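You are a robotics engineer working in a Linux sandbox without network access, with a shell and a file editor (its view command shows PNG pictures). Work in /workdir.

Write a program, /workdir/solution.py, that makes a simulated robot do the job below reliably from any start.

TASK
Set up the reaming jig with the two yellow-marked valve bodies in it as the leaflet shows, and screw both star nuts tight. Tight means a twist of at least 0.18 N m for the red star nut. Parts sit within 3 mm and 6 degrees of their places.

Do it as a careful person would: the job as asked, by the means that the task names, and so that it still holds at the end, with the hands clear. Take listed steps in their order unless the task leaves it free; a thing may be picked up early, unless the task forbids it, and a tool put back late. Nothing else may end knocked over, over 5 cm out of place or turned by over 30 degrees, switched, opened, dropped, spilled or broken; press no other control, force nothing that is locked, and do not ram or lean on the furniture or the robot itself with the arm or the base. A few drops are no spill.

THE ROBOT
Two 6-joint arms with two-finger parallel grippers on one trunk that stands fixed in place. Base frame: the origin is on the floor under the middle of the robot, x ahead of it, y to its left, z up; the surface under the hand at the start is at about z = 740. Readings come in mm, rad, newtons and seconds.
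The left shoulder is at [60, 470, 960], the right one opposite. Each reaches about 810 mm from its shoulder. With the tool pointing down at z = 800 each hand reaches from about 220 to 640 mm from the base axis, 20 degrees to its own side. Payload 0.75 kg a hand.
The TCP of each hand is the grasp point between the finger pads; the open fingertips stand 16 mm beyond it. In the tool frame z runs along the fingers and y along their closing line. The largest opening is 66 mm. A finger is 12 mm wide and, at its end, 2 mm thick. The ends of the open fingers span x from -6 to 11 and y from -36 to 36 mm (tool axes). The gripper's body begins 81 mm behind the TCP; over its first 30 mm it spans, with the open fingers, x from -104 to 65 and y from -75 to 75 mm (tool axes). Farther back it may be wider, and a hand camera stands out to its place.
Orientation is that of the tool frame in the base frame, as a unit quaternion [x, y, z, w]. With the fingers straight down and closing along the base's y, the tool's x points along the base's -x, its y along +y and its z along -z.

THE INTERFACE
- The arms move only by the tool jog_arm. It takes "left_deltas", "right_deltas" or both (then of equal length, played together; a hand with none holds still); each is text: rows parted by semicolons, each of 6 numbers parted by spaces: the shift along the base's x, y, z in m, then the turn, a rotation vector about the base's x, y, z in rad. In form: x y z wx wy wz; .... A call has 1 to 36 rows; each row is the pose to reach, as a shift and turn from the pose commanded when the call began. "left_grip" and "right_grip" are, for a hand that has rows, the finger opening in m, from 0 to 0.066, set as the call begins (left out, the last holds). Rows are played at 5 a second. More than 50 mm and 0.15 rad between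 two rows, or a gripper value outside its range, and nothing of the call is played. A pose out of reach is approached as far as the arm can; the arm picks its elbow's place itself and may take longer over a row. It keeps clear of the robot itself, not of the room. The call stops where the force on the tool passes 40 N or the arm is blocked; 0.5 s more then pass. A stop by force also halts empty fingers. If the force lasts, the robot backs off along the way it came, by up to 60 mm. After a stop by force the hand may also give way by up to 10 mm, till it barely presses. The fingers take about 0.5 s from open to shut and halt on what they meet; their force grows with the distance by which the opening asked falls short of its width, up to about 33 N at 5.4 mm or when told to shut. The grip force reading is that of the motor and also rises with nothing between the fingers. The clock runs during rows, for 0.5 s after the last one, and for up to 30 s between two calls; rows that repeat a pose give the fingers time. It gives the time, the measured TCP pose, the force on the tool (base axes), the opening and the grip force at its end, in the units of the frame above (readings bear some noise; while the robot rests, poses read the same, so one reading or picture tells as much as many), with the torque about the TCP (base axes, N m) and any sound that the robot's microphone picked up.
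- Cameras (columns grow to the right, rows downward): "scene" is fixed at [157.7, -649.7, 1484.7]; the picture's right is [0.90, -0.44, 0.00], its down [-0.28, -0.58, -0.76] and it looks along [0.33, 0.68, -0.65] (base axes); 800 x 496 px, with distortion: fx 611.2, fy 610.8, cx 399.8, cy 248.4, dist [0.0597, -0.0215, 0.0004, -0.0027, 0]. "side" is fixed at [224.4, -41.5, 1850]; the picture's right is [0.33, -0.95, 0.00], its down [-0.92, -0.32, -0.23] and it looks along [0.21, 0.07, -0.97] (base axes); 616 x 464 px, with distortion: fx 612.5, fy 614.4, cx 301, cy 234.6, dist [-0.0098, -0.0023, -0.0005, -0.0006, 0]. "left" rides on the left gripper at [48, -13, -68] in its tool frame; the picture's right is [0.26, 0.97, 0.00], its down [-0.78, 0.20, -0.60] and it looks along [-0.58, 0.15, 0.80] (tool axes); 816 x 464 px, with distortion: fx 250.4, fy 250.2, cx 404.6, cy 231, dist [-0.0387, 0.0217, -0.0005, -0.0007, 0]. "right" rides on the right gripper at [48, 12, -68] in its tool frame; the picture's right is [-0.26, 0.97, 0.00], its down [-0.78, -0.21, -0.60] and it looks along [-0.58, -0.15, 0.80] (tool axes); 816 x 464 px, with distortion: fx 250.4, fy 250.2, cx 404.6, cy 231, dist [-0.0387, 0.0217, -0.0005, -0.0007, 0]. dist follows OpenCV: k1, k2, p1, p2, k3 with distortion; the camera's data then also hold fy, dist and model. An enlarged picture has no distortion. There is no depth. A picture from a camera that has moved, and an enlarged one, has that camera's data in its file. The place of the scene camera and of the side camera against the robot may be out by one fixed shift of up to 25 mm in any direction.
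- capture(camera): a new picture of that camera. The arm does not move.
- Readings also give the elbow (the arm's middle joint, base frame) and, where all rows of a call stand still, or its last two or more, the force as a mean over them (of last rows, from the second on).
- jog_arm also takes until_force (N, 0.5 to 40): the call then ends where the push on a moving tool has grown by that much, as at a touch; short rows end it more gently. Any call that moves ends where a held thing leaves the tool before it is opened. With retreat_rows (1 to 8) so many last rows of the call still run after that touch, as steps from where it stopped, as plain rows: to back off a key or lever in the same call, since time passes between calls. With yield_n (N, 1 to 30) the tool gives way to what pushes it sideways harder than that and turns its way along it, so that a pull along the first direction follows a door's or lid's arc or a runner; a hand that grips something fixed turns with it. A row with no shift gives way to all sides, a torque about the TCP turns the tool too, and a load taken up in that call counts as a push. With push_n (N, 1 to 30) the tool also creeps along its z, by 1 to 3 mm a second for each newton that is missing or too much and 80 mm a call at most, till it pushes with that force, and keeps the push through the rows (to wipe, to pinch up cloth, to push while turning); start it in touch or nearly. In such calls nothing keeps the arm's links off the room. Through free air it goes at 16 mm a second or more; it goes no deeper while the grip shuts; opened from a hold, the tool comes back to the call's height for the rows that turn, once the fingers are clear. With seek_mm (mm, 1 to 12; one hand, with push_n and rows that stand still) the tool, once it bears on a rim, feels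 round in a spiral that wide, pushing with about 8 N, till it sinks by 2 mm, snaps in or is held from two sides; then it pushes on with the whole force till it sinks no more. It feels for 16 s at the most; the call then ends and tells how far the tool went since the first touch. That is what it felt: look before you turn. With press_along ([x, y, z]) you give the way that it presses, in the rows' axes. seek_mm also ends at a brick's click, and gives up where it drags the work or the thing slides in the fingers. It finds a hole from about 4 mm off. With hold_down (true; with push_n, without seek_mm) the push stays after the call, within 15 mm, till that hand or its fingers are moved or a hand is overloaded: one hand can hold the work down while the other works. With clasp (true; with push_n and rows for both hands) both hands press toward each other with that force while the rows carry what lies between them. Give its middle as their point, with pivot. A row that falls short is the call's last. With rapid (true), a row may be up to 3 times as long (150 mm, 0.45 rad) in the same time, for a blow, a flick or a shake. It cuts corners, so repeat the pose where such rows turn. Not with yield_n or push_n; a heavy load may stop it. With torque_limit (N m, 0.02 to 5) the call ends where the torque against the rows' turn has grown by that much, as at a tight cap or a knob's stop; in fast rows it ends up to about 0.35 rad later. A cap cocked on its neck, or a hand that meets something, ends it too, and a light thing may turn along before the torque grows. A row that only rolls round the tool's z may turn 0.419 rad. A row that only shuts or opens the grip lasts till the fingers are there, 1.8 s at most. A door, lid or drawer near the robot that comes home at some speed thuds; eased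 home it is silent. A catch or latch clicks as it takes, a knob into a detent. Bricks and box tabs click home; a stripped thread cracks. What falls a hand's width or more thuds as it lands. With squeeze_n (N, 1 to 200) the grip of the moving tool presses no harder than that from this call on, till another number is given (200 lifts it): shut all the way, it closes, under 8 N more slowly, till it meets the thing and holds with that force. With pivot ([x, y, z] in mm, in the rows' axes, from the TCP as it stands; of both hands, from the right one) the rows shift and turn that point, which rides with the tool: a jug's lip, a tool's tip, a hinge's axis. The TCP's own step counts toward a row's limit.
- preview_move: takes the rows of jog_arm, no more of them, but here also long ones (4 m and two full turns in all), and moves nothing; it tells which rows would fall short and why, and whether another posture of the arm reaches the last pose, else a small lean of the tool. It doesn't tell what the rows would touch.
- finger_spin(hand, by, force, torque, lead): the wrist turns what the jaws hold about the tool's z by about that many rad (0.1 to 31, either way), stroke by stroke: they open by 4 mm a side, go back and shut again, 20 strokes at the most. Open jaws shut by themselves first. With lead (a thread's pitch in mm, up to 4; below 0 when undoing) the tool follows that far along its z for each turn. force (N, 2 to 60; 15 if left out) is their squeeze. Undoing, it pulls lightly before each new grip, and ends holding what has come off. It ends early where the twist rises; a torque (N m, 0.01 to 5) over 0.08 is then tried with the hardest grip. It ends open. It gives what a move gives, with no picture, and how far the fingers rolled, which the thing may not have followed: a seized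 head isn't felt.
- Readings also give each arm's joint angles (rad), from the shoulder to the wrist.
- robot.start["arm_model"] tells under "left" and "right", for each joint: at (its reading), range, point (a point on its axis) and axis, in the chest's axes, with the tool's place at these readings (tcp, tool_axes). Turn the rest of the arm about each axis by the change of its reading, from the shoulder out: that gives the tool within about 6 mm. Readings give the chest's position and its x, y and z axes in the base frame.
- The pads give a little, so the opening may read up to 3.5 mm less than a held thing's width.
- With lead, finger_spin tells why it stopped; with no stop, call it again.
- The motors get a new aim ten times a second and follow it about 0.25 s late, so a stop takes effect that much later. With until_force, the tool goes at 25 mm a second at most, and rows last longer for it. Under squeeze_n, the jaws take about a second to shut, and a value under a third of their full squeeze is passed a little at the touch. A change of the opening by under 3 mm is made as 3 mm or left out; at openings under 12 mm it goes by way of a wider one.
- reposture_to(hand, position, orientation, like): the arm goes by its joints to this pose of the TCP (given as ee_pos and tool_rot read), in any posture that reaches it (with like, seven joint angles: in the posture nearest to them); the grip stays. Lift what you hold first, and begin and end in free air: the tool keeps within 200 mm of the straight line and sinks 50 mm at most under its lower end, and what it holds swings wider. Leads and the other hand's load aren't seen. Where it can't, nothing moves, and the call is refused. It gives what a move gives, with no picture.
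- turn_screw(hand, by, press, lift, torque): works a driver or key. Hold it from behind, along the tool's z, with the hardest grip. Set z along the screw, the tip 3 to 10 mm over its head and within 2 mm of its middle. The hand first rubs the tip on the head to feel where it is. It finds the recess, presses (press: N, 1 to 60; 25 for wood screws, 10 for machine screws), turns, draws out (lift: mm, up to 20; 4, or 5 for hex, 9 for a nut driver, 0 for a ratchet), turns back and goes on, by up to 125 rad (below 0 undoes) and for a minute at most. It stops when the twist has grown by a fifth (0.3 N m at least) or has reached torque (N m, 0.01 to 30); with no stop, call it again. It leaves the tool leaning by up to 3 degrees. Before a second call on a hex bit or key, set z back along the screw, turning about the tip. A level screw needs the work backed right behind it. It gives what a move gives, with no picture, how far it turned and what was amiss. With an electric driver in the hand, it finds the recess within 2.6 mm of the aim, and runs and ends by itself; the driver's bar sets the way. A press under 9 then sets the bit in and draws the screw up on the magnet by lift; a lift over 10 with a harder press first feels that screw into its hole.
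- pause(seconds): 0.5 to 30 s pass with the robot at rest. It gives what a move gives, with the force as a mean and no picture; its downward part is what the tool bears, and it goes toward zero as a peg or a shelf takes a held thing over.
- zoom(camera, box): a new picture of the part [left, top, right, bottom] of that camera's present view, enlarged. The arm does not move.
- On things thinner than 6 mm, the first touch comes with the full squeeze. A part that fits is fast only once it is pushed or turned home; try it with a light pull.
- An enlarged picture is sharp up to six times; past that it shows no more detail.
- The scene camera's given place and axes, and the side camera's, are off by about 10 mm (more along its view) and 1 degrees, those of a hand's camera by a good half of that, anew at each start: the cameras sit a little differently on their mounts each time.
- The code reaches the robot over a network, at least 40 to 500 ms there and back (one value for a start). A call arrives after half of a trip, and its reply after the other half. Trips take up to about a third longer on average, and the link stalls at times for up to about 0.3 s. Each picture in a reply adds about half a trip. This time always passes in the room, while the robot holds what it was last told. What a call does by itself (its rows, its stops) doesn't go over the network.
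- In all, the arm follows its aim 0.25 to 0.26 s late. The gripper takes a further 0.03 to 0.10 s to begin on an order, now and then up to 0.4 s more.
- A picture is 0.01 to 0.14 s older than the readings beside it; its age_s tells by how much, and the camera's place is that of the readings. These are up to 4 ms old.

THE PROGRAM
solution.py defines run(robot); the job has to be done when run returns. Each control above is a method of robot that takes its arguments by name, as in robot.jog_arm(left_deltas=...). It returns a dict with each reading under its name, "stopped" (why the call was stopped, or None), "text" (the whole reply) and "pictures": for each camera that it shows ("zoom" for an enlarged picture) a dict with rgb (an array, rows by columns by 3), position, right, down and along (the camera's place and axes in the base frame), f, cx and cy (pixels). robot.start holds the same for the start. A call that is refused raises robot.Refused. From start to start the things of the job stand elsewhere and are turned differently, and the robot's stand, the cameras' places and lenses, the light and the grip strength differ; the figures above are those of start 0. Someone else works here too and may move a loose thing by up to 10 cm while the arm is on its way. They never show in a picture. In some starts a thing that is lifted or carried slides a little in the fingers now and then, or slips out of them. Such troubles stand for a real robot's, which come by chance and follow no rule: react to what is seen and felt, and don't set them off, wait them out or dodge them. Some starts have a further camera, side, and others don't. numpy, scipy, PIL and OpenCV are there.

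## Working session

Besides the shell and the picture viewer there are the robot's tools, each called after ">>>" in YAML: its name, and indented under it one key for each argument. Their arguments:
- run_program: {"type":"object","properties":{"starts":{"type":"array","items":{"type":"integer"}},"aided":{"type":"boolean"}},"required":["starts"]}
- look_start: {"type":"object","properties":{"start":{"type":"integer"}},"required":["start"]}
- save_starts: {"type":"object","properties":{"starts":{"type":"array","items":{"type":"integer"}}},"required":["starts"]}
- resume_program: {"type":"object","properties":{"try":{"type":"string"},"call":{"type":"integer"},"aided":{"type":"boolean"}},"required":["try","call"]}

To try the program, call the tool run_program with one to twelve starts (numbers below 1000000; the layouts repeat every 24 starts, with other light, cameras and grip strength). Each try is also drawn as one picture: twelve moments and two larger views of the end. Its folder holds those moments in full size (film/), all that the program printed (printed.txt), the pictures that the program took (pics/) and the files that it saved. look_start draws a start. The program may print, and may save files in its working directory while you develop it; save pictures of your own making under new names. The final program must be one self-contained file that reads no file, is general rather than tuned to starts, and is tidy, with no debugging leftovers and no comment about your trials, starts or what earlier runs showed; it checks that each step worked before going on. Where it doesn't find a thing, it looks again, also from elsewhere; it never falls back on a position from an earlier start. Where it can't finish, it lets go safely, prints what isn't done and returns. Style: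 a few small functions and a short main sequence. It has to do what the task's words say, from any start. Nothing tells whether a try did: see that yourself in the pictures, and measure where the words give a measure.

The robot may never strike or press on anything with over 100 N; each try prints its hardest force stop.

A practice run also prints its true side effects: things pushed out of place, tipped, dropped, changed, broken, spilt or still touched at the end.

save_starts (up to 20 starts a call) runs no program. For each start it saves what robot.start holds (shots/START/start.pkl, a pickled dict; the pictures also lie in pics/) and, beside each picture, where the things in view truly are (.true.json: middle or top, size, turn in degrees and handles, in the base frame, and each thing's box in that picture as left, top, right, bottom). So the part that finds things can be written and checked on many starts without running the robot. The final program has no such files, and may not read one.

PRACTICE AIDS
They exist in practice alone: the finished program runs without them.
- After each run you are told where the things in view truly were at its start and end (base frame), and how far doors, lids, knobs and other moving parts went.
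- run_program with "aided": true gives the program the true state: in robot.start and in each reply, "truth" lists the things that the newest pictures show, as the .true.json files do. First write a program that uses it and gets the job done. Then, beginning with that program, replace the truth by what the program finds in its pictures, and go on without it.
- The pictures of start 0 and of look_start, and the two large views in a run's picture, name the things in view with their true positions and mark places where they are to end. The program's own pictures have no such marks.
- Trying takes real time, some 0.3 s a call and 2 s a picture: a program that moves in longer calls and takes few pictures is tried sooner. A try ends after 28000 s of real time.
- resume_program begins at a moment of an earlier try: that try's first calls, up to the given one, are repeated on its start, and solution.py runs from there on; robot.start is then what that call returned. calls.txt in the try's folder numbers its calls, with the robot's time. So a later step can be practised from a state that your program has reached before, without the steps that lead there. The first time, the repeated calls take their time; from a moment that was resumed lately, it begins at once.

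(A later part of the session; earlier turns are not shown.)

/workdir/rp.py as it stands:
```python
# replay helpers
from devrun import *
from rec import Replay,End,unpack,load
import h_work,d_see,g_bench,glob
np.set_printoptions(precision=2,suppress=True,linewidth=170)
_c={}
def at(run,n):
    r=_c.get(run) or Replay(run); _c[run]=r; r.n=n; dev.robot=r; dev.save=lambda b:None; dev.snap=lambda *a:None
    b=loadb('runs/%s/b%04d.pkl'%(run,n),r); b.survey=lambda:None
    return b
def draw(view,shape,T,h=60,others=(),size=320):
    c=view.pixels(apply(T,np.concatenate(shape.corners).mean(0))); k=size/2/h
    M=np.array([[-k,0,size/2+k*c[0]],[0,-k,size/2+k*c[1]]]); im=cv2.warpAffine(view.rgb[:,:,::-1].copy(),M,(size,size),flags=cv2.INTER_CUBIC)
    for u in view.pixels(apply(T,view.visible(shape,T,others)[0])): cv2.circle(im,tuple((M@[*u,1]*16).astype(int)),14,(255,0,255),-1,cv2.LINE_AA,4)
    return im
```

```bash
cd /workdir; cat src/c_arm.py; cat src/b_models.py
```

```text
from b_models import *  #dev


# ---------------------------------------------------------------- the arms

SIDES = {'left': 1, 'right': -1}
DOWN = pose(axes=np.diag([-1., 1, -1]))
UPPER_ARM, FOREARM, HAND, CROOK = math.hypot(60, 300), 300., 200., math.atan2(60, 300)
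LOWEST, HIGHEST = np.array([-1.6, -1.5, .55, -2.6, .3, -2.95]), np.array([1.6, 1.15, 2.9, 2.6, 2.1, 2.95])
SAG = np.array([0, 2.8, 1.8, 9, 9, 9]) / 1000
STICK, STICK_LOADED = np.array([2.8, 4, 7, 3, 4.4, 3]) / 1000, np.array([0, 1.45, 0, 0, 0, 0]) / 1000
TRUNK, CHEST = 185., 160.
LEAST_MOVE = np.array([.8, 1, 1.5, 2, 2, 2]) / 1000


def links(side, q):
    """The frames of the six joints and of the tool."""
    steps = [((60, 470 * side, 960), (0, 0, -side * q[0])), ((0, 0, 0), (0, q[1], 0)),
             ((60, 0, 300), (0, q[2] - PI / 2, 0)), ((FOREARM, 0, 0), (-side * q[3], 0, 0)),
             ((0, 0, 0), (0, q[4], 0)), ((0, 0, 0), (-side * q[5], 0, 0)), ((HAND, 0, 0), (0, PI / 2, 0))]
    frames = [np.eye(4)]
    for place, rotation in steps:
        frames.append(frames[-1] @ pose(place, turn(*rotation)))
    return frames[1:]


def joints_for(side, T, least_elbow=.4):
    """The elbow-up joint angles for a tool pose or an array of them; out of reach, the arm points at it."""
    x, y, z = np.moveaxis(T[..., :3, 3] - HAND * T[..., :3, 2] - (60, 470 * side, 960), -1, 0)
    stretch = (x * x + y * y + z * z - UPPER_ARM ** 2 - FOREARM ** 2) / (2 * UPPER_ARM * FOREARM)
    bend, yaw = np.arccos(np.clip(stretch, -1, math.cos(least_elbow - CROOK))), np.arctan2(y, x)
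    rise = np.arctan2(z, np.hypot(x, y)) + np.arctan2(FOREARM * np.sin(bend), UPPER_ARM + FOREARM * np.cos(bend))
    M = Rotation.from_euler('ZY', np.c_[np.ravel(yaw), np.ravel(bend - rise)]).inv().as_matrix()
    M = M.reshape(*T.shape[:-2], 3, 3) @ T[..., :3, :3]
    return np.stack([-side * yaw, PI / 2 - CROOK - rise, bend + CROOK, -side * np.arctan2(M[..., 1, 2], -M[..., 2, 2]),
                     np.arccos(M[..., 0, 2].clip(-1, 1)), -side * np.arctan2(M[..., 0, 1], -M[..., 0, 0])], -1)


def joint_twists(side, frames):
    """How each joint moves the tool, as twists in the base frame."""
    axes = [-side * frames[0][:3, 2], frames[1][:3, 1], frames[2][:3, 1],
            -side * frames[3][:3, 0], frames[4][:3, 1], -side * frames[5][:3, 0]]
    return np.c_[np.cross([F[:3, 3] for F in frames[:6]], axes), axes].T


def tool_pose(place, yaw=0., lean=0.):
    """Fingers down, leaning away from the camera's side; at yaw 0 the camera is on the robot's side."""
    return flat(*place, yaw) @ spin(0, -lean, 0) @ DOWN


class Arm:
    """One arm, steered by its joint readings against sag and friction, and calibrated by its camera."""

    def __init__(self, robot, name):
        self.robot, self.name, self.side = robot, name, SIDES[name]
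        self.read(robot.start)
        self.aim, self.edge, self.bias, self.slack = None, np.zeros(6), np.zeros(6), np.zeros(6)
        self.opening, self.held, self.grasp, self.partner, self.adrift = 66., None, None, None, True
        self.mount = inv(links(self.side, self.q)[-1]) @ View(robot.start['pictures'][name]).told
        self.errors = np.zeros(15)
        self.doubt = spread(.03, .015, .015, .05, .03, .03, 15, 15, .5, .5, .3, 1.5, .004, .004, .004)
        self.parking = tool_pose((290, 480 * self.side, 1020))

    def read(self, reply):
        angles = np.delete(reply[self.name + '_joint angles'], 2)

        def misfit(q):
            frames = links(self.side, q)
            return np.r_[(q - angles) / .0003, (frames[-1][:3, 3] - reply[self.name + '_ee_pos']) / .04,
                         (frames[2][:3, 3] - reply[self.name + '_elbow']) / .06]
        self.q = least_squares(misfit, angles, method='lm', max_nfev=21).x
        self.gap, self.reply = reply[self.name + '_finger_gap'], reply

    def tool(self, q=None):
        """Where the fingers truly are at these joint readings."""
        q = self.q if q is None else q
        return pose(self.errors[6:9]) @ links(self.side, q + self.errors[:6])[-1] @ twist(self.errors[9:])

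    def solve(self, T, least_elbow=.4):
        T = pose(-self.errors[6:9]) @ T @ inv(twist(self.errors[9:]))
        return joints_for(self.side, T, least_elbow + self.errors[2]) - self.errors[:6]

    def lifted(self, q, level):
        """Joint angles that hold the tool at a height straight above where these do, or as nearly as the joints can."""
        T = self.tool(q)
        change = self.solve(raised(T, level - T[2, 3]), min(.8, q[2])) - q
        return np.clip(q + (change + PI) % (2 * PI) - PI, LOWEST - .15, HIGHEST + .1)

    def allows(self, q, spare=0.):
        return ((q > LOWEST - spare) & (q < HIGHEST + spare)).all(-1)

    def aloft(self, tool, margin=0.):
        """Whether the hand and the wrist keep off the robot's trunk, its shoulders and the table."""
        corners = np.concatenate(palm_shape(self.side).corners)
        x, y, z = np.moveaxis(tool[..., :3, :3] @ corners.T + tool[..., :3, 3:], -2, 0)
        return ((np.hypot(x, y) > TRUNK + margin) & ((x > CHEST + margin / 2) | (z > 960)) & (z > TABLE + 4)).all(-1)

    def uncertainty(self, q, frame):
        """How the calibration errors move the hand, as twists in a frame, and the covariance of that."""
        frames = links(self.side, q + self.errors[:6])
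        hand = adjoint(inv(frame) @ self.tool(q))
        J = np.c_[adjoint(inv(frame)) @ np.c_[joint_twists(self.side, frames), np.eye(6, 3)], hand]
        return J, J @ self.doubt @ J.T + hand @ spread(.6, .6, .6, .003, .003, .003) @ hand.T

    def learn(self, J, prior, shift, posterior):
        """Takes in that the hand was seen off its reckoned pose by a twist."""
        gain = self.doubt @ J.T @ inv(prior)
        self.errors = self.errors + gain @ shift
        self.doubt = self.doubt - gain @ (prior - posterior) @ gain.T

    def give(self, q):
        """How far each joint sags under its load, and half the width of its friction band."""
        frames = links(self.side, q)
        at = [F[:3, 3] for F in frames]
        weights = [(1, (at[1] + at[2]) / 2, 7.8), (2, (at[2] + at[3]) / 2, 7.4),
                   (5, apply(frames[6], (-12, 0, -120)), 8.3), (5, at[6], self.held.kind.weight if self.held else 0)]
        twists = joint_twists(self.side, frames)
        torque = sum(-w / 1000 * (twists[2] + twists[3] * p[1] - twists[4] * p[0]) * (np.arange(6) <= last)
                     for last, p, w in weights)
        return SAG * torque, STICK + STICK_LOADED * np.abs(torque) + self.slack

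    def order(self, control, **arguments):
        try:
            self.read(getattr(self.robot, control)(**arguments))
        except self.robot.Refused as refusal:
            self.aim, self.adrift = self.q - self.give(self.q)[0], True
            raise Trouble(f'the robot refused: {refusal}') from None

    def play(self, aims, opening=None, **options):
        """Sends joint aims as rows. After a stop, the pose commanded to either arm is only roughly known."""
        if opening is not None:
            self.opening = opening
            options[self.name + '_grip'] = opening / 1000
        for first in range(0, len(aims), 36):
            start, rows = links(self.side, self.aim)[-1], []
            for self.aim in aims[first:first + 36]:
                T = links(self.side, self.aim)[-1]
                row = np.r_[(T[:3, 3] - start[:3, 3]) / 1000, untwist(T @ inv(start))[3:]]
                rows.append(' '.join(f'{value:.6f}' for value in row))
            self.order('jog_arm', **{self.name + '_deltas': '; '.join(rows)}, **options)
            if self.reply['stopped'] or 'out of reach' in self.reply['text']:
                self.aim, self.edge, self.adrift, self.partner.adrift = self.q.copy(), np.zeros(6), True, True
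                raise Trouble(self.reply['stopped'] or 'the arm fell short')

    def pace(self, a, b, step):
        """Joint angles from a to b, in rows that the robot takes; shorter ones with the arm stretched out."""
        n = 1
        while True:
            path = [a + (b - a) * k / n for k in range(n + 1)]
            poses = [links(self.side, q)[-1] for q in path]
            moves = np.array([untwist(inv(A) @ B) for A, B in zip(poses, poses[1:])])
            bend = min(a[2], b[2]) - CROOK
            need = max(norm(moves[:, :3], axis=1).max() / min(step, 12 + 22 * bend ** 2), norm(moves[:, 3:], axis=1).max() / .135,
                       abs(b[2] - a[2]) / n / (.02 + .12 * bend))
            if need <= 1:
                return path[1:]
            n = math.ceil(n * need)

    def follow(self, path, step=40., opening=None, hold=1, touching=False, **options):
        """Goes through joint readings, each joint leading by its friction and sag."""
        last, aims, moved = self.q, [self.aim], np.zeros(6, bool)
        for q in path:
            sag, stick = self.give(q)
            moves = np.abs(q - last) > LEAST_MOVE
            self.edge, moved = np.where(moves, np.sign(q - last), self.edge), moved | moves
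            self.bias = self.bias * math.exp(-(norm(q - last) / .35) ** 2)
            aims += self.pace(aims[-1], np.where(moved, q - sag + self.edge * stick + self.bias, aims[0]), step)
            last = np.where(moves, q, last)
        self.play(aims[1:] + aims[-1:] * hold, opening, **options)
        if not touching:
            short = moved * np.clip(path[-1] - self.q, -.012, .012)
            self.bias = self.bias + .4 * short
            # Overshooting sets a joint hunting, so the lead shrinks more readily than it grows.
            lag = self.edge * short * (not self.adrift)
            self.slack = np.clip(self.slack + np.where(lag > 0, .07, .14) * lag, -.002, .008)

    def repose(self, q):
        """Goes to joint angles through free air, and so comes to know the commanded pose."""
        T = links(self.side, q)[-1]
        self.order('reposture_to', hand=self.name, position=T[:3, 3].tolist(), like=np.insert(q, 2, 0).tolist(),
                   orientation=Rotation.from_matrix(T[:3, :3]).as_quat().tolist())
        self.aim, self.edge, self.bias, self.adrift = q, np.zeros(6), np.zeros(6), False

    def miss(self, T, point=(PAD_X, 0, TIP)):
        """How far a point of the hand is from where the tool pose T would have it."""
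        return apply(T, point) - apply(self.tool(), point)

    def slide(self, T, step=12., **options):
        """Goes straight to a tool pose."""
        now = self.tool()
        n = int(norm(T[:3, 3] - now[:3, 3]) / 25) + 1
        move = untwist(inv(now) @ T)
        path = [self.solve(now @ twist(move * k / n)) for k in range(1, n + 1)]
        if not all(self.allows(q, .14) for q in path):
            raise Trouble('out of reach')
        self.follow(path, step, **options)

    def settle(self, T, across=.7, upright=1.5, point=(PAD_X, 0, TIP), tries=6):
        """Corrects until a point of the hand is at its place."""
        for _ in range(tries):
            miss = self.miss(T, point)
            if norm(miss[:2]) < across and abs(miss[2]) < upright and norm(untwist(inv(T) @ self.tool())[3:]) < .012:
                return
            self.slide(T)
            log('   settle', self.miss(T, point))  #dev

    def ease(self, T):
        """Goes to a tool pose from pressing on something."""
        log('NOTE ease')  #dev
        self.bias = np.zeros(6)
        self.slide(T, touching=True)

    def empty(self):
        """Whether the fingers have closed on nothing."""
        return self.gap < self.opening + 2 or 'left the tool' in str(self.reply.get('stopped'))

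    def grip(self, opening):
        self.play([self.aim] * 4, opening)

    def look(self):
        """A picture by the hand's camera, with the joint readings and the hand as it shows in it."""
        view = View(self.robot.capture(camera=self.name)['pictures'][self.name])
        view.arm, view.q, view.hand = self, self.q, finger_shape(round(self.gap, 1))
        return view
from a_geo import *  #dev


# ---------------------------------------------------------------- the hand and the things

TABLE, PLATE = 740., 20.
POCKET_DEPTH, VALVE_FOOT, STUD_TOP, THREAD, PITCH = 7., 13., 99., 6.9, 1.25
BRIDGE_FOOT = VALVE_FOOT + 51
BRIDGE_TOP = BRIDGE_FOOT + 12
POCKETS = [flat(x, y, 0, yaw) for x, y, yaw in
           [(x, 10, PI / 2) for x in (-77, -23, 23, 77)] + [(x, -17, 0) for x in (-50, 50)]]
TIP, PAD_X = 16., 3.4


def pair(x, z):
    return [flat(-x, 10, z), flat(x, 10, z)]


def block(x0, x1, y0, y1, z0, z1):
    return np.array(list(product((x0, x1), (y0, y1), (z0, z1))), float)


@lru_cache
def finger_shape(gap):
    """The fingers in the tool frame, with the edges that the hand's camera sees."""
    hand = Shape()
    for k in (-1, 1):
        def finger(*points):
            return np.array([(x, k * (gap / 2 + y), z) for x, y, z in points])
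        front, back = finger((8.5, .8, 16.8), (16.9, 18.9, -25)), finger((-1.6, 0, 16.8), (-24, 6.2, -45))
        for a, b in (front, back, finger((7.5, 0, 16.8), (-.6, 0, 16.8))):
            hand.line(a + .04 * (b - a), b - .04 * (b - a), .8)
        waist = finger((19, 5, -36), (19, 23, -36), (-21, 5, -36), (-21, 23, -36))
        hand.solid(finger((8.5, 0, 16.8), (8.5, .8, 16.8), (-1.6, 0, 16.8), (-1.6, .8, 16.8)), waist)
        hand.solid(waist, finger(*product((-28, 30), (6, 28), (-52, -60))), finger(*product((-22, 22), (6, 29), (-77,))))
    return hand


@lru_cache
def palm_shape(side):
    """The gripper's body and camera in the tool frame."""
    hand = Shape().solid(block(-22, 22, -77, 77, -101, -76), block(-38, 33, -25, 25, -101, -76))
    hand.solid(block(30, 66, -12 - 13 * side, 12 - 13 * side, -96, -72))
    hand.solid(block(-116, -100, -26, 26, -122, -98), block(-75, -30, -26, 26, -138, -116))
    return hand.solid(block(-40, 35, -35, 35, -235, -101))


def studs_shape():
    studs = Shape()
    for T in pair(102, 0):
        studs.barrel(7, 0, 4, T).barrel(4, 4, STUD_TOP - 1, T, rims=()).circle(3.3, STUD_TOP, T)
    return studs


def jig_shape():
    jig = studs_shape().prism(rectangle(300, 100, -PLATE), [0, 0, PLATE], 3)
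    for pocket in POCKETS:
        jig.loop(apply(pocket, rectangle(33.6, 17.6, 0)), 2)
    for k in (-1, 1):
        jig.circle(7.5, 0, flat(132 * k, 10))
        for y in (-39, 39):
            jig.prism(apply(flat(138 * k, y, 0, PI / 2), ring(5.4, 0, 6)), [0, 0, 3], 2)
    return jig


def vee_shape():
    face = np.array([(x, -7, z) for x, z in ((0, 0), (15, 0), (15, 26), (11, 26), (0, 15))], float)
    vee = Shape().prism(np.r_[face[1:], face[3:0:-1] * [-1, 1, 1]], [0, 14, 0], solid=False)
    return vee.solid(face, face * [1, -1, 1]).solid(face * [-1, 1, 1], face * [-1, -1, 1])


def pillar_shape():
    pillar = Shape().barrel(6, -14, 0, rims=()).barrel(10, 0, 5.3).barrel(6, 5.3, 73, rims=(1,))
    return pillar.barrel(6, 73, 77, rims=(1,), r1=3.8)


def rack_shape():
    return Shape().prism(rectangle(100, 44, 0), [0, 0, 18], 3)


def valve_shape():
    valve = Shape().barrel(13.6, 38, 49.3, rims=()).barrel(13.6, 49.3, 51, rims=(1,), r1=12.2).circle(10.2, 51)
    valve.prism(ring(15.5, 28.2, 6)[:, [1, 0, 2]], [0, 0, 7.3]).solid(ring(12, 2), ring(12, 38))
    for yaw in (0, PI, -PI / 2):
        T = flat(0, 0, 12, yaw) @ spin(0, PI / 2, 0)
        valve.barrel(10.4, 12, 23, T, rims=()).barrel(11.2, 24, 36.2, T, rims=())
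        valve.barrel(11.2, 36.2, 38, T, rims=(1,), r1=9.4).circle(7.3, 38, T)
    return valve


def bridge_shape():
    bridge = Shape().prism(rectangle(292, 40, 0), [0, 0, 12], 2)
    for k, (x, r) in product((-1, 1), ((132, 7.4), (102, 5.8), (50, 11.2))):
        bridge.circle(r, 12, flat(k * x, 0))
    return bridge


def bush_shape():
    bush = Shape().barrel(10, 0, 11).barrel(14.7, 11, 22.4, rims=(0,))
    return bush.circle(14.35, 22.9).circle(8.45, 23).circle(7.15, 22.4).circle(7.3, 0)


def washer_shape():
    return Shape().barrel(12, 0, 7.8).circle(5.3, 8)


def nut_shape():
    star = ring(1, 0, 56) * (16.45 + 1.5 * np.cos(np.arange(56) * PI / 4))[:, None]
    nut = Shape().barrel(9.2, 0, 8.8, rims=(0,)).loop(star + [0, 0, 8.8], 9).loop(star + [0, 0, 18.1], 9)
    return nut.solid(ring(16.4, 8.8), ring(16.4, 18.1), ring(14, 19.8)).circle(8.8, 20).circle(5.3, 20)


ROUND = 48


class Kind:
    """A sort of thing. Its frame has the origin under its middle as it stands in the jig.

    turns: how many yaws are as good as each other; period: the yaw after which it looks the same;
    holds: (yaw of the closing line, width, height of the fingertips); entry: the way from first touch to its seat;
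    tipped: turns that lay it on its other faces.
    """

    def __init__(self, name, shape, colour, period, turns=1, holds=(), seats=(), entry=0., weight=0., tipped=()):
        self.name, self.shape, self.colour, self.period, self.turns = name, shape, colour, period, turns
        self.holds, self.seats, self.entry, self.weight = holds, seats, entry, weight
        self.choice = 2 * PI / turns if turns < ROUND else 0
        self.corners = np.concatenate(shape.corners)
        self.middle = (self.corners.min(0) + self.corners.max(0)) / 2
        self.radius = norm(self.corners - self.middle, axis=1).max()
        self.rests = [self.rest(R) for R in (np.eye(4), *tipped)]

    def rest(self, R):
        """The pose in which the thing, so turned, touches the ground above the origin."""
        return pose((*-apply(R, self.middle)[:2], -apply(R, self.corners)[:, 2].min())) @ R

    def turned(self, place, like, period=None):
        """Of the poses that look the same as this one, the nearest to another."""
        R, period = place[:3, :3].T @ like[:3, :3], self.period if period is None else period
        yaw = math.atan2(R[1, 0] - R[0, 1], R[0, 0] + R[1, 1])
        return place @ spin(0, 0, round(yaw / period) * period if period else yaw)


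ON_FACE, ON_END, UPSIDE_DOWN = spin(PI / 2, 0, 0), spin(0, PI / 2, 0), spin(PI, 0, 0)
JIG = Kind('jig', jig_shape(), 'steel', 2 * PI)
RACK = Kind('rack', rack_shape(), 'steel', PI)
RACK_HOLES = [flat(-25, 0, 18), flat(25, 0, 18)]
FULL_RACK = Kind('full rack', rack_shape().add(pillar_shape(), RACK_HOLES[0]).add(pillar_shape(), RACK_HOLES[1]), 'steel', PI)
VEE = Kind('vee block', vee_shape(), 'black', PI, 2, [(PI / 2, 30, 15), (0, 14, 11.5)],
           [raised(pocket, -POCKET_DEPTH) for pocket in POCKETS], POCKET_DEPTH, .7, [ON_FACE, ON_END, UPSIDE_DOWN])
PILLAR = Kind('guide pillar', pillar_shape(), 'steel', 0, ROUND, [(0, 12, 30), (0, 12, 54)], pair(132, 0), 14, .8,
              [spin(0, PI / 2 + .06, 0)])
VALVE = Kind('valve body', valve_shape(), 'brass', 2 * PI, 1, [(k * PI / 12, 27, 37.5) for k in range(24)],
             pair(50, VALVE_FOOT), 8, 2., [spin(.06 - PI / 2, 0, 0)])
BRIDGE = Kind('bridge plate', bridge_shape(), 'blue', PI, 2, [(0, 40, 2)], [flat(0, 10, BRIDGE_FOOT)],
              STUD_TOP - BRIDGE_FOOT, 3.4)
BUSH = Kind('guide bush', bush_shape(), 'steel', 0, ROUND, [(0, 30, 13)], pair(50, BRIDGE_TOP - 11), 11, .5, [ON_END, UPSIDE_DOWN])
WASHER = Kind('washer', washer_shape(), 'brass', 0, ROUND, [(0, 24, 2)], pair(102, BRIDGE_TOP), STUD_TOP - BRIDGE_TOP, .3, [ON_END])
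NUT = Kind('star nut', nut_shape(), 'red', 0, ROUND, [(0, 35, 8.5)], pair(102, BRIDGE_TOP + 8 + THREAD), 8, .3, [ON_END, UPSIDE_DOWN])
STEPS = [VEE, PILLAR, VALVE, BRIDGE, BUSH, WASHER, NUT]


class Thing:
    """A thing at its place.

    doubt: how poorly it was seen; seat: its seat in the jig once it is built in; sunk: how far it is screwed down.
    """

    def __init__(self, kind, place, doubt=0.):
        self.kind, self.place, self.doubt, self.seat, self.sunk = kind, place, doubt, None, 0.

    @property
    def middle(self):
        return apply(self.place, self.kind.middle)

    @property
    def upright(self):
        return self.place[2, 2] > .98

    def overlaps(self, other):
        return any(a.kind.shape.distance(apply(inv(a.place), [b.middle])) < 8 for a, b in ((self, other), (other, self)))
```

```bash
cd /workdir; cat t46.py; echo ----; cat t45.py; echo ----; cat t47.py; echo ---; cat t8.py; echo ---; cat dev_solution.py; echo ---; cat devlog.py | head -80
```

```text
from rp import *
dev.quiet=True
for a in sys.argv[1:]:
    run,n,kn=a.split(':'); b=at(run,int(n)); kind=globals()[kn]
    t=b.loose(kind)[0]; s=source(b,t); c0=s.costs.copy(); N=len(s.tools); rows=[]
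    print(a,'jig',b.jig.place[:2,3],'thing',t.middle,t.place[2,:3],'ease',s.ease(),'fail',len(b.failures),[(u.kind.name[-4:],u.middle[:2].round()) for u in b.loose() if 1<norm(u.middle-t.middle)<150],'wall',(lambda w:w[norm(w[:,:2]-t.middle[:2],axis=1).argmin()])(b.walls()))
    for k in range(2*N):
        for j in np.nonzero(c0[k]<np.inf)[0]:
            arm=b.arms[k//N]; tool=s.tools[k%N,j]
            rows.append((room(arm,tool,grasps(kind)[1][k%N]+14,s.points),c0[k,j],k//N,(k%N)//len(LEANS),round(np.degrees(LEANS[k%N%len(LEANS)])),j,tool[:3,2],arm.solve(tool)))
    rows.sort(key=lambda r:-r[0]); print(len(rows))
    for r in rows[:4]: print('  %.1f %.1f'%r[:2],*r[2:])
----
# offline continuation of planning from a saved bench: t45.py run:bcall ...
from rp import *
import time
dev.quiet=True
def one(a):
    run,n=a.split(':'); b=at(run,int(n)); out=[]; t0=time.time()
    for arm in b.arms: arm.held=None
    def do(bench,m):
        thing=m.source.thing; tl=lambda T:int(np.degrees(tilt(T,DOWN))+.5)
        out.append('%s(%d,%d)%s%s c%.1f t%d/%d'%(thing.kind.name.split()[-1][:4],*thing.place[:2,3],'>(%d,%d,z%.1f)'%(*m.target.place[:2,3],m.target.place[2,2]) if m.target.seat is None else '',m.arm.name[0],m.cost,tl(m.take),tl(m.put)))
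        thing.place=m.target.place; thing.seat=m.target.seat
    h_work.carry=do; b.search=lambda *a:None; h_work.review=lambda *a:None
    try: assemble(b)
    except Trouble as e: out.append('FAIL %s'%e)
    print(a,'%.0fs'%(time.time()-t0),'; '.join(out),flush=True)
if __name__=='__main__':
    from multiprocessing import Pool
    with Pool(2,maxtasksperchild=1) as p: p.map(one,sys.argv[1:],1)
----
# which moved places cannot be taken from (bare jig)?  writes moved.pkl
from devrun import *
import time,h_work
dev.quiet=True
def one(i):
    b=loadb('sv/%d.pkl'%i); b.failures=[]; rng=np.random.default_rng(i); out=[]; pts=None
    for t in b.loose():
        if t.kind in (RACK,PILLAR,BRIDGE): continue
        pts=b.points(t)
        for _ in range(6):
            a,d=rng.uniform(0,2*PI),rng.uniform(45,100); P=pose((d*np.cos(a),d*np.sin(a),0))@t.place
            if P[0,3]<250 or t.kind.shape.distance(apply(inv(P),pts))<12: continue
            u=Thing(t.kind,P); s=Station(b,t.kind,P,b.points(*b.loose()),0,thing=u)
            out.append((i,t.kind.name,P,s.ease()))
    return out
if __name__=='__main__':
    from multiprocessing import Pool
    with Pool(2) as p: R=sum(p.map(one,range(24),1),[])
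    pickle.dump(R,open('moved.pkl','wb'))
    for k in KINDS:
        r=[x for x in R if x[1]==k]
        if r: print(k,len(r),'inf %.3f'%np.mean([x[3]==np.inf for x in r]),'>8 %.3f'%np.mean([8<x[3]<np.inf for x in r]))
    bad=[x for x in R if x[3]==np.inf]
    D=[min(norm(x[2][:2,3]-(60,s*470)) for s in (1,-1)) for x in bad]
    print(len(bad),len(R),np.histogram(D,[0,600,660,680,700,710,720,730,740,750,770,900])[0])
---
# offline planning of whole job: t8.py layouts...
from devrun import *
import time,h_work
def plan(i):
    b=loadb('sv/%d.pkl'%i); out=[]; t0=time.time(); dev.quiet=True; n=[0]
    b.failures=[]; b.fallen=None; b.swings=[0]
    def do(bench,m):
        thing=m.source.thing; n[0]+=1
        tl=lambda T:int(np.degrees(tilt(T,DOWN))+.5)
        c=m.source.least.min()
        ask=norm(inv(thing.place)@m.take-m.grasp)>.01
        if m.cost>8.5 or ask or m.target.place[2,2]<.9 or (thing.kind is PILLAR and m.cost>2) or thing.place[2,2]<.9 or (m.target.seat is None and m.target.place[0,3]>430 and thing.kind is not PILLAR): out.append('%s(%d,%d)%s%s c%.1f t%d/%d%s'%(thing.kind.name.split()[-1][:4],*thing.place[:2,3],'>(%d,%d)'%tuple(m.target.place[:2,3]) if m.target.seat is None else '',m.arm.name[0],m.cost,tl(m.take),tl(m.put),'*'*int(ask)))
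        thing.place=m.target.place; thing.seat=m.target.seat
    h_work.carry=do; b.survey=lambda:None; b.search=lambda *a:None; dev.save=lambda b:None
    def screw(b,nut,tight):
        if tight:
            arm,g,lo,hi=plan_strokes(b,nut)
            if hi-lo<100*DEG: out.append('%s%d/%d'%(arm.name[0],np.degrees(tilt(g,DOWN)),np.degrees(hi-lo)))
    h_work.screw=screw; h_work.insist=lambda n,f,*a:f(*a)
    try: job(b)
    except Trouble as e: out.append('FAIL %s'%e)
    print(i,'%.0fs'%(time.time()-t0),'n%d'%n[0],'; '.join(out),flush=True)
if __name__=='__main__':
    from multiprocessing import Pool
    with Pool(2,maxtasksperchild=1) as p: p.map(plan,[int(a) for a in sys.argv[1:]] or range(24),1)
---
import sys; sys.path[:0]=['/workdir','/workdir/src']
from devrun import *
def run(robot):
    robot,bench=begin(robot)
    try:
        if bench is None: bench=Bench(robot)
        else: bench.survey=lambda:None
        try: job(bench); log('NOTE DONE')
        except Trouble as e: log('NOTE FAILED',e)
        withdraw(bench); log('NOTE end')
    except End: log('NOTE LIMIT')
    except Exception: log(traceback.format_exc()[-700:])
---
import numpy as np,time
class dev: guesses=[]; f=None; robot=None; quiet=False; snap=save=lambda *a:None
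def log(*a):
    def fmt(x):
        if isinstance(x,np.ndarray):
            if x.shape==(4,4): return '<%.1f %.1f %.1f y%.1f t%.1f>'%(*x[:3,3],np.degrees(np.arctan2(x[1,0],x[0,0])),np.degrees(np.arccos(min(1,abs(x[2,2])))))
            return '['+' '.join('%.1f'%v for v in x.ravel())+']'
        return '%.2f'%x if isinstance(x,float) else str(x)
    if dev.quiet: return
    r=dev.robot; print(('%4d %5.0f'%(r.n,r.t) if r else ''),*map(fmt,a),file=dev.f,flush=True)
```

```bash
cd /workdir; OMP_NUM_THREADS=1 timeout 500 python t46.py 038_start173:252:VEE 038_start183:265:VEE 038_start189:408:VALVE
```

```text
038_start173:252:VEE jig [504.91 -39.33] thing [428.33  39.94 743.92] [-0.  1. -0.] ease inf fail 1 [] wall [690. -20. 740.]
68
  0.2 7.5 0 0 -90 10 [ 0.08 -0.07 -0.99] [ 0.87  0.98  1.01 -0.03  1.06 -1.37]
  -0.6 7.5 0 0 -80 10 [-0.03 -0.2  -0.98] [ 0.81  0.96  1.06  0.18  1.02 -1.58]
  -0.9 7.6 0 0 90 17 [ 0.08 -0.07 -0.99] [ 0.86  0.98  1.01 -0.03  1.07  1.76]
  -1.0 6.5 0 0 -67 4 [-0.01 -0.5  -0.87] [ 0.73  0.86  1.37  0.64  0.67 -2.07]
038_start183:265:VEE jig [526.03 -53.8 ] thing [658.75  -8.48 749.99] [ 0.   -0.01  1.  ] ease inf fail 2 [] wall [700. -10. 740.]
0
038_start189:408:VALVE jig [516.51 -41.88] thing [641.71  18.16 766.48] [-0.    0.01  1.  ] ease inf fail 1 [] wall [730.  20. 740.]
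37
  -5.0 4.7 0 16 45 0 [ 0.53 -0.46 -0.71] [ 0.68  1.14  0.76  0.03  0.47 -0.06]
  -5.8 6.2 0 17 45 1 [ 0.52 -0.5  -0.69] [ 0.66  1.12  0.82  0.16  0.42 -0.01]
  -8.1 6.5 0 15 45 2 [ 0.57 -0.44 -0.69] [ 0.69  1.11  0.82 -0.09  0.41 -0.13]
  -10.8 7.0 0 16 50 1 [ 0.42 -0.66 -0.63] [ 0.59  1.13  0.83  0.76  0.46 -0.8 ]
```

```bash
cd /workdir; for s in 183 189 173; do echo == $s; grep -E "NOTE|TROUBLE|MOVE|gone|new " runs/038_start$s/log.txt | awk -v s=$s '{n=$1} (s==183 && n>200 && n<300)||(s==189 && n>330 && n<440)||(s==173 && n>190 && n<270)' | cut -c1-170 | head -24; done
```

```text
== 183
 202   510 MOVE vee block <350.0 -210.7 738.8 y-45.3 t0.1> [-50.0 -17.0] <503.8 -5.9 753.0 y-83.9 t0.0> right 30 2.60 <356.7 -204.0 768.5 y-135.3 t30.1> <494.4 -6.9 782.7
 223   548 MOVE vee block <632.1 -61.8 738.6 y76.5 t0.8> [50.0 -17.0] <514.4 -105.3 753.0 y-83.9 t0.0> right 30 7.70 <627.5 -65.1 773.1 y-174.5 t33.1> <510.9 -105.7 786.1
 232   570 TROUBLE the vee block is not between the fingers
 245   597 NOTE examined 3 0.91 <630.6 -54.9 738.3 y77.7 t0.3> [0.0 0.0 1.0] ([613.0, -64.0, 753.0], 72.0)
 245   597 MOVE vee block <630.6 -54.9 738.3 y77.7 t0.3> [50.0 -17.0] <514.4 -105.3 753.0 y-83.9 t0.0> right 30 7.06 <618.7 -55.5 768.4 y-12.5 t38.8> <503.9 -106.4 781.7 
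 265   647 TROUBLE no hand can take the vee block
 265   647 TROUBLE no hand can take the vee block
 265   647 TROUBLE no hand can take the vee block
 265   647 TROUBLE no hand can take the vee block
 265   647 NOTE step back vee block no hand can take the vee block
 265   647 TROUBLE no hand can take the vee block
 265   647 TROUBLE no hand can take the vee block
 265   647 TROUBLE no hand can take the vee block
 265   647 TROUBLE no hand can take the vee block
 265   647 NOTE step back vee block no hand can take the vee block
 265   647 TROUBLE no hand can take the vee block
 265   647 TROUBLE no hand can take the vee block
 265   647 TROUBLE no hand can take the vee block
 265   647 TROUBLE no hand can take the vee block
 265   647 NOTE step back vee block no hand can take the vee block
 265   647 TROUBLE no hand can take the vee block
 265   647 TROUBLE no hand can take the vee block
 265   647 TROUBLE no hand can take the vee block
 265   647 TROUBLE no hand can take the vee block
== 189
 353   748 MOVE valve body <358.6 -451.0 739.4 y-2.1 t0.2> [-50.0 10.0] <526.5 8.1 773.0 y-89.9 t0.0> right 27 1.58 <360.9 -460.3 791.6 y102.8 t30.1> <517.3 5.7 825.2 y15
 381   805 MOVE valve body <631.9 -73.8 741.6 y83.1 t1.1> relay <448.0 -278.0 739.2 y-135.0 t0.0> right 27 5.65 <622.1 -74.5 793.0 y8.6 t36.2> <457.1 -283.2 790.4 y150.0 
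 390   822 TROUBLE the valve body is not between the fingers
 408   864 NOTE examined 3 0.81 <630.5 20.2 740.6 y79.4 t0.4> [-0.0 0.0 1.0] ([636.0, 11.0, 765.0], 81.0)
 408   864 TROUBLE no hand can take the valve body
 408   864 TROUBLE no hand can take the valve body
 408   864 TROUBLE no hand can take the valve body
 408   864 NOTE step back valve body no hand can take the valve body
 408   864 MOVE valve body <526.5 8.1 773.0 y-89.9 t0.0> relay <428.8 -270.0 739.2 y90.0 t0.0> right 27 5.64 <517.3 5.7 825.2 y15.1 t30.0> <437.9 -267.6 791.4 y-165.0 t30
 420   919 NOTE DROP [522.4 -43.6 817.0]
 422   922 TROUBLE dropped
 422   922 NOTE lost <519.2 -66.8 849.3 y-132.9 t15.5>
 436   946 NOTE examined 3 0.53 <527.8 -45.4 760.6 y-91.3 t0.5> [0.0 0.0 1.0] ([504.0, -52.0, 794.0], -90.0)
== 173
 205   429 MOVE vee block <602.7 -67.4 738.1 y129.3 t0.3> [-50.0 -17.0] <489.3 11.1 753.0 y-91.6 t0.0> right 30 7.60 <597.3 -67.8 772.6 y-140.5 t32.7> <485.7 11.2 786.1 y
 225   460 MOVE vee block <421.4 34.0 744.1 y139.4 t89.9> relay <320.0 -127.0 747.0 y0.0 t90.0> right 30 41.37 <429.2 43.3 756.5 y-130.3 t36.9> <320.0 -139.1 759.4 y90.0 
 233   474 TROUBLE stopped in row 5 (right hand): the held thing left the tool; the commanded pose is now the measured one
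 233   474 NOTE lost <422.7 36.2 770.7 y140.2 t89.8>
 252   512 NOTE examined 2 0.92 <420.2 29.8 744.0 y141.1 t89.8> [-0.0 1.0 -0.0] ([429.0, 29.0, 747.0], 143.0)
 252   512 TROUBLE no hand can take the vee block
 252   512 TROUBLE no hand can take the vee block
 252   512 TROUBLE no hand can take the vee block
 252   512 NOTE step back vee block no hand can take the vee block
 252   512 TROUBLE no hand can take the vee block
 252   512 TROUBLE no hand can take the vee block
 252   512 TROUBLE no hand can take the vee block
 252   512 TROUBLE no hand can take the vee block
 252   512 NOTE step back vee block no hand can take the vee block
 252   512 TROUBLE no hand can take the vee block
 252   512 TROUBLE no hand can take the vee block
 252   512 TROUBLE no hand can take the vee block
 252   512 TROUBLE no hand can take the vee block
 252   512 NOTE step back vee block no hand can take the vee block
 252   512 TROUBLE no hand can take the vee block
 252   512 TROUBLE no hand can take the vee block
 252   512 TROUBLE no hand can take the vee block
 252   512 TROUBLE no hand can take the vee block
 252   512 NOTE step back vee block no hand can take the vee block
```

```bash
cd /workdir; cat src/d_see.py
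```

```text
from c_arm import *  #dev


# ---------------------------------------------------------------- finding things

def colours(view):
    """Sorts the pixels by how they differ from the green mat."""
    tone = np.log(cv2.GaussianBlur(view.rgb.astype(np.float32), (0, 0), .7) + 10)
    hue = np.dstack([tone[..., 0] - tone[..., 1], tone[..., 2] - tone[..., 1], tone[..., 1]])
    green = (hue[..., 0] < -.15) & (hue[..., 1] < .03) & (view.rgb[..., 1] > 45)
    red, blue, light = np.moveaxis(hue - (np.median(hue[green], 0) if green.any() else (-.28, -.12, 4.9)), 2, 0)
    masks = {'mat': (np.hypot(red, blue) < .09) & (light > -.8), 'blue': (blue > .28) & (red < 0),
             'red': (red > .55) & (blue > -.08), 'brass': (blue < -.06) & (red > .1)}
    grey = ~np.any(list(masks.values()), 0)
    steel = grey & (light > -.65)
    return dict(masks, black=grey & (light < -.4), steel=steel, metal=steel | masks['brass'])


def camera(view):
    return view.arm.tool(view.q) @ view.arm.mount


def in_view(view, things):
    """The hand and the things as shapes with their poses before the camera."""
    back = inv(camera(view))
    return [(view.hand, inv(view.arm.mount))] + [(thing.kind.shape, back @ thing.place) for thing in things]


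def grown(mask, pixels):
    return cv2.dilate(mask.view(np.uint8), np.ones((2 * pixels + 1,) * 2, np.uint8)) > 0


def shrunk(mask, pixels):
    return ~grown(~mask, pixels)


def covered(view, shapes, grow):
    return grown(np.any([view.outline(shape, T) for shape, T in shapes], 0), grow)


def find_mount(views):
    """Where the camera sits on the hand, from the outlines of the fingers."""
    prior = spread(6, 6, 6, .012, .012, .012)
    told, fits = inv(views[0].arm.mount), []
    for view, x, y in product(views[:2], (-6, 0, 6), (-6, 0, 6)):
        fits.append(view.fit(view.hand, told, prior, (20, 8, 4), image=view.tones[..., 1].clip(0, 150), start=told @ flat(x, y)))
    start = max(fits, key=lambda fit: fit[1])[0]
    fits = [view.fit(view.hand, told, prior, (4, 2), start=start) for view in views]
    good = [untwist(inv(start) @ T) for T, share, _ in fits if share > .7]
    if not good:
        raise Trouble('the fingers do not show in the picture')
    return inv(start @ twist(np.median(good, 0)))


def blobs(mask, hidden, neck=3):
    """The separate patches of a mask, with their holes filled."""
    mask = cv2.morphologyEx((mask & ~hidden).astype(np.uint8), cv2.MORPH_CLOSE, np.ones((3, 3), np.uint8))
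    mask = cv2.morphologyEx(mask, cv2.MORPH_OPEN, np.ones((neck, neck), np.uint8))
    for contour in cv2.findContours(mask, cv2.RETR_EXTERNAL, cv2.CHAIN_APPROX_SIMPLE)[0]:
        if cv2.contourArea(contour) > 40:
            yield (cv2.drawContours(np.zeros_like(mask), [contour], 0, 1, -1) > 0) & ~hidden


def centre_of(mask):
    m = cv2.moments(mask.view(np.uint8), True)
    return np.array([m['m10'], m['m01']]) / max(m['m00'], 1)


def spot_of(view, mask, level):
    """The point at a height that shows in the middle of a patch."""
    eye = camera(view)
    ray = eye[:3, :3] @ view.ray(centre_of(mask))
    return eye[:3, 3] + ray * (level - eye[2, 3]) / min(ray[2], -.05)


def match(view, kind, blob, hidden, floor=TABLE):
    """Stands a thing on a floor so that its outline covers a patch. Gives how well it does, the pose and the share in view."""
    eye, area, rest = camera(view), np.count_nonzero(blob), kind.rests[0]
    back, level = inv(eye), floor + apply(rest, kind.middle)[2]

    def trial(x, y, yaw):
        place = flat(x, y, floor, yaw) @ rest
        mask = view.outline(kind.shape, back @ place) & ~hidden
        both = np.count_nonzero(mask & blob)
        return both / (area + np.count_nonzero(mask) - both), place, mask, np.array([x, y, yaw])

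    def centred(yaw):
        tried = trial(*target[:2], yaw)
        return trial(*(2 * target - spot_of(view, tried[2], level))[:2], yaw) if tried[0] > .1 else tried

    target = spot_of(view, blob, level)
    size = area * (apply(back, target)[2] / view.focal[0] / kind.radius) ** 2
    if not .25 < size < 8 or norm(target[:2] - eye[:2, 3]) > 2.2 * (eye[2, 3] - TABLE):
        return 0., None, 0.
    best = max(map(centred, np.arange(0, kind.period + 1e-6, PI / 9)), key=lambda tried: tried[0])
    steps = np.diag([kind.radius / 12, kind.radius / 12, .15 * (kind.period > 0)])
    for step in (2 * steps, steps, steps / 2, steps / 4, steps / 8) if best[0] > .3 else ():
        for move in (*step, *-step):
            while (tried := trial(*best[3] + turn(0, 0, best[3][2]) @ move))[0] > best[0]:
                best = tried
    whole = np.count_nonzero(view.outline(kind.shape, back @ best[1]))
    shown = view.inside(view.pixels(apply(back @ best[1], kind.corners))).mean()
    return best[0], best[1], shown * np.count_nonzero(best[2]) / max(whole, 1)


def fit_thing(view, kind, T, prior, reaches, others, start=None):
    """Fits a thing's edges, a star nut's with its lobes in several positions. Gives the share found and the pose."""
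    fits = []
    for R in [spin(0, 0, k * PI / 14) for k in range(4 if kind is NUT else 1)]:
        turned = adjoint(R.T) @ prior @ adjoint(R.T).T + spread(0, 0, 0, 0, 0, .1 * (kind is NUT))
        fit, share, _ = view.fit(kind.shape, T @ R, turned, reaches, others, start=None if start is None else start @ R, faint=2.5)
        fits.append((share, kind.turned(fit, T)))
    return max(fits, key=lambda fit: fit[0])


def refine(view, kind, place, others, slack=3., sink=2., lean=.008):
    """Fits a standing thing's edges. Gives its pose and the share of edges found."""
    eye = camera(view)
    T = inv(eye) @ place
    level = adjoint(inv(place) @ pose(apply(place, kind.middle)))
    prior = level @ spread(slack, slack, sink, lean, lean, slack / 20 if kind.period or place[2, 2] < .9 else 1e-4) @ level.T
    reach = min(12, max(3, slack * view.focal[0] / norm(T[:3, 3])))
    share, T = fit_thing(view, kind, T, prior, (reach, max(reach / 2, 2), 2), others)
    return eye @ T, share


def sightings(view, masks, kinds, known):
    """The things of these kinds that lie on the mat in a picture, apart from the known ones."""
    others, found = in_view(view, known), []
    hidden, back = covered(view, others, 3), inv(camera(view))
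    for colour in ('blue', 'red', 'brass', 'black', 'metal'):
        for blob in blobs(masks[colour], hidden):
            # Glare turns brass white, but never all of it.
            sort = colour if colour != 'metal' else 'brass' if masks['brass'][blob].mean() > .04 else 'steel'
            fits = [(*match(view, kind, blob, hidden), kind) for kind in kinds if kind.colour == sort]
            overlap, place, _, kind = max((fit for fit in fits if fit[2] > .55), key=lambda fit: fit[0], default=(0,) * 4)
            if overlap < .62:
                continue
            place, share = refine(view, kind, place, others)
            around = view.outline(kind.shape, back @ place, 6) & ~view.outline(kind.shape, back @ place, 2)
            free = np.count_nonzero(around & ~hidden) / (np.count_nonzero(around) + 1)
            if share > .45 and free > (.85 if kind is WASHER else .3) and masks['mat'][around & ~hidden].mean() > .6:
                found.append(Thing(kind, place, norm(apply(back, place[:3, 3])) / overlap ** 2 / free))
                hidden = hidden | view.outline(kind.shape, back @ place, 1)
    return found


def marks(view, T):
    """The pixels of the jig's plate that show sharp edges other than its own."""
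    own = np.zeros(view.rgb.shape[:2], bool)
    own[tuple(view.pixels(apply(T, view.visible(JIG.shape, T, ())[0])).round().astype(int).T[::-1])] = True
    sharp = np.abs(view.tones - cv2.GaussianBlur(view.tones, (0, 0), 2)).mean(2) > 6
    return sharp & view.outline(Shape().solid(block(-147, 147, -47, 49, -1, 0)), T) & ~grown(own, 3)


class Sight:
    """A patch in a picture that may be a thing, lying in whatever way."""

    def __init__(self, view, blob, hidden, others):
        self.view, self.blob, self.hidden, self.others = view, blob, hidden, others
        self.eye, self.centre = camera(view), centre_of(blob)

    @cached_property
    def edges(self):
        """For eight directions, how strong an edge runs that way through each pixel."""
        x, y = (cv2.Sobel(self.view.tones, cv2.CV_32F, *order) / 8 for order in ((1, 0), (0, 1)))
        power = np.array([((y * math.cos(a) - x * math.sin(a)) ** 2).mean(2) for a in np.arange(8) * PI / 8])
        return np.sqrt(power) * (power / (power + np.roll(power, 4, 0) + 1e-6)) ** 3 * ~self.hidden

    def plane(self):
        """The normal of the plane through the eye and the patch's long axis."""
        pixels = np.argwhere(self.blob)[:, ::-1]
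        rays = unit(np.array([self.view.ray(pixel) for pixel in pixels[::len(pixels) // 300 + 1]]))
        return self.eye[:3, :3] @ np.linalg.svd(rays)[2][2]

    def trace(self, kind, place):
        """The directions, rows and columns of a thing's edges."""
        T = inv(self.eye) @ place
        points, ways = self.view.visible(kind.shape, T, ())
        uv = self.view.pixels(apply(T, points))
        du, dv = (self.view.pixels(apply(T, points + ways)) - uv).T
        return np.round(np.arctan2(dv, du) * 8 / PI).astype(int) % 8, *uv.round().astype(int).T[::-1]

    def seek(self, kind, place):
        """Moves a thing's edges about over the picture's. Gives the best agreement and the pixel of its middle then."""
        k, v, u = (a[:, None, None] for a in self.trace(kind, place))
        steps, (width, height) = np.arange(-12, 13), self.view.size
        found = self.edges[k, (v + steps[:, None]).clip(0, height - 1), (u + steps).clip(0, width - 1)]
        scores = cv2.GaussianBlur((found / (found + 8)).sum(0) / (len(k) + 5), (0, 0), .7)
        _, best, _, shift = cv2.minMaxLoc(scores)
        return best, self.view.pixels(apply(inv(self.eye) @ place, kind.middle)) + shift - 12

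    def explained(self, kind, place):
        """The share of the patch's edges that a thing's edges account for."""
        drawn, inside = np.zeros(self.edges.shape, bool), grown(self.blob, 3)
        drawn[self.trace(kind, place)] = True
        near = np.array([grown(drawn[k] | drawn[k - 1] | drawn[k - 7], 2)[inside] for k in range(8)])
        strength = self.edges[:, inside] ** 1.5
        return (strength * near).sum() / strength.sum()

    def cover(self, kind, place):
        """How well a thing's outline agrees with the patch. Steel mirrors the mat, so its patch may lack parts."""
        mask = self.view.outline(kind.shape, inv(self.eye) @ place) & ~self.hidden
        lacking = (.4 if kind.colour == 'steel' else 1) * np.count_nonzero(mask & ~self.blob)
        return np.count_nonzero(mask & self.blob) / (np.count_nonzero(self.blob) + lacking)


def crossing(sights, pixels=None, level=None):
    """The point nearest to the rays through the patches' middles or other pixels, at a given height or at any."""
    pixels = pixels or [sight.centre for sight in sights]
    rays = [unit(sight.eye[:3, :3] @ sight.view.ray(pixel)) for sight, pixel in zip(sights, pixels)]
    weights = [np.eye(3) - np.outer(ray, ray) for ray in rays] + [spread(.001, .001, 100 if level else .001)]
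    origins = [sight.eye[:3, 3] for sight in sights] + [np.array([0, 0, level or TABLE])]
    return np.linalg.solve(sum(weights), sum(W @ origin for W, origin in zip(weights, origins)))


def guess_poses(kind, sights, turns, floor=None, middles=None):
    """Of these turns of a thing, the few that suit the pictures best, each at its best place: on a floor or anywhere."""
    guesses, resting = [], floor is not None
    for R, middle in product(turns, middles or [None]):
        level = floor - ((kind.corners - kind.middle) @ R[2]).min() if resting else None
        place = pose(crossing(sights, level=level) if middle is None else middle, R) @ pose(-kind.middle)
        scores, pixels = zip(*(sight.seek(kind, place) for sight in sights))
        guesses.append((sum(scores), pose(crossing(sights, pixels, level), R) @ pose(-kind.middle)))
    return [(place, resting) for _, place in sorted(guesses, key=lambda guess: guess[0])[-(4 if resting else 8):]]


def guess_leaning(kind, sights):
    """Poses of a long thing on the line that the long axes of its patches have in common."""
    normals, point = np.array([sight.plane() for sight in sights]), crossing(sights)
    point += np.linalg.lstsq(normals, [normal @ (sight.eye[:3, 3] - point) for normal, sight in zip(normals, sights)], .1)[0]
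    way = np.linalg.svd(normals)[2][2]
    frame = turn(0, 0, math.atan2(way[1], way[0])) @ turn(0, -math.asin(way[2]), 0)
    turns = [frame @ turn(0, pitch, yaw) @ turn(0, 0, flip) @ kind.rests[-1][:3, :3]
             for pitch, yaw, flip in product(*[np.array([-4., 0, 4]) / kind.radius] * 2, (0, PI))]
    return guess_poses(kind, sights, turns, middles=[point + way * x for x in np.arange(-kind.radius, kind.radius, 12)])


def pose_from(kind, sights, floors):
    """How a thing lies, from its patches in several pictures. Gives how well that fits, and the pose."""
    guesses, results = guess_poses(kind, sights, Rotation.random(500, random_state=1).as_matrix()), []
    guesses += guess_leaning(kind, sights) if kind in (PILLAR, BRIDGE) else []
    for rest, floor in product(kind.rests, floors):
        yaws = np.arange(0, (kind.period if abs(rest[2, 2]) > .9 else 2 * PI) + .01, PI / 18)
        guesses += guess_poses(kind, sights, [turn(0, 0, yaw) @ rest[:3, :3] for yaw in yaws], floor)
    matches = [match(sight.view, kind, sight.blob, sight.hidden, floor) for sight, floor in product(sights, floors)]
    for place, resting in guesses + [(place, True) for overlap, place, _ in matches if overlap > .5]:
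        fits = [refine(sight.view, kind, place, sight.others, lean=.008 if resting else .1) for sight in sights]
        place = max(fits, key=lambda fit: fit[1])[0]
        fits = [refine(sight.view, kind, place, sight.others, 1.5) for sight in sights]
        merits = [(share, sight.explained(kind, seen), sight.cover(kind, seen)) for sight, (seen, share) in zip(sights, fits)]
        results.append((np.mean(merits) + .04 * resting, place))
        dev.guesses.append((results[-1][0], np.mean(merits, 0), place, resting))  #dev
    return max(results, key=lambda result: result[0])


def calibrate(view, jig, shape, others, reach=8, start=None):
    """Fits the jig's edges and teaches the arm by them. Gives the jig's pose as the hand reckons it, or None."""
    arm = view.arm
    J, prior = arm.uncertainty(view.q, jig)
    expected = inv(camera(view)) @ jig
    fits = [view.fit(shape, expected, prior, (reach, reach / 2, 4, 2), others, start=start)]
    if 0 < fits[0][1] < .7:
        fits += [view.fit(shape, expected, prior, (wide, wide / 2, 4, 2), others, start=start) for wide in (2 * reach, 3 * reach)]
    T, share, posterior = max(fits, key=lambda fit: fit[1])
    shift = -untwist(inv(expected) @ T)
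    log('   cal', share, shift[:3], np.degrees(shift[3:]), shift @ inv(prior) @ shift) if share else 0  #dev
    if share < .5 or shift @ inv(prior) @ shift > 60:
        return None
    arm.learn(J, prior, shift, posterior)
    return camera(view) @ T


def find_jig(views):
    """The picture that shows the jig best and the jig's pose before that camera, or None."""
    fits = []
    for view in views:
        hand = in_view(view, [])
        hidden = covered(view, hand, 3)
        for blob in blobs(colours(view)['steel'], hidden, 9):
            overlap, place, shown = match(view, JIG, blob, hidden)
            for yaw, wide in product((0, PI), (1, 2)) if overlap > .6 and shown > .55 else ():
                T = inv(camera(view)) @ place @ flat(0, 0, 0, yaw)
                prior = wide ** 2 * spread(10, 10, 10, .04, .04, .04)
                T, share, _ = view.fit(JIG.shape, T, prior, (12 * wide, 8 * wide, 6, 4, 2), hand)
                fits.append((share * overlap ** .5, view, T))
    score, view, T = max(fits, key=lambda fit: fit[0], default=(0, None, None))
    log('  jig score', score)  #dev
    return (view, T) if score > .55 else None
```

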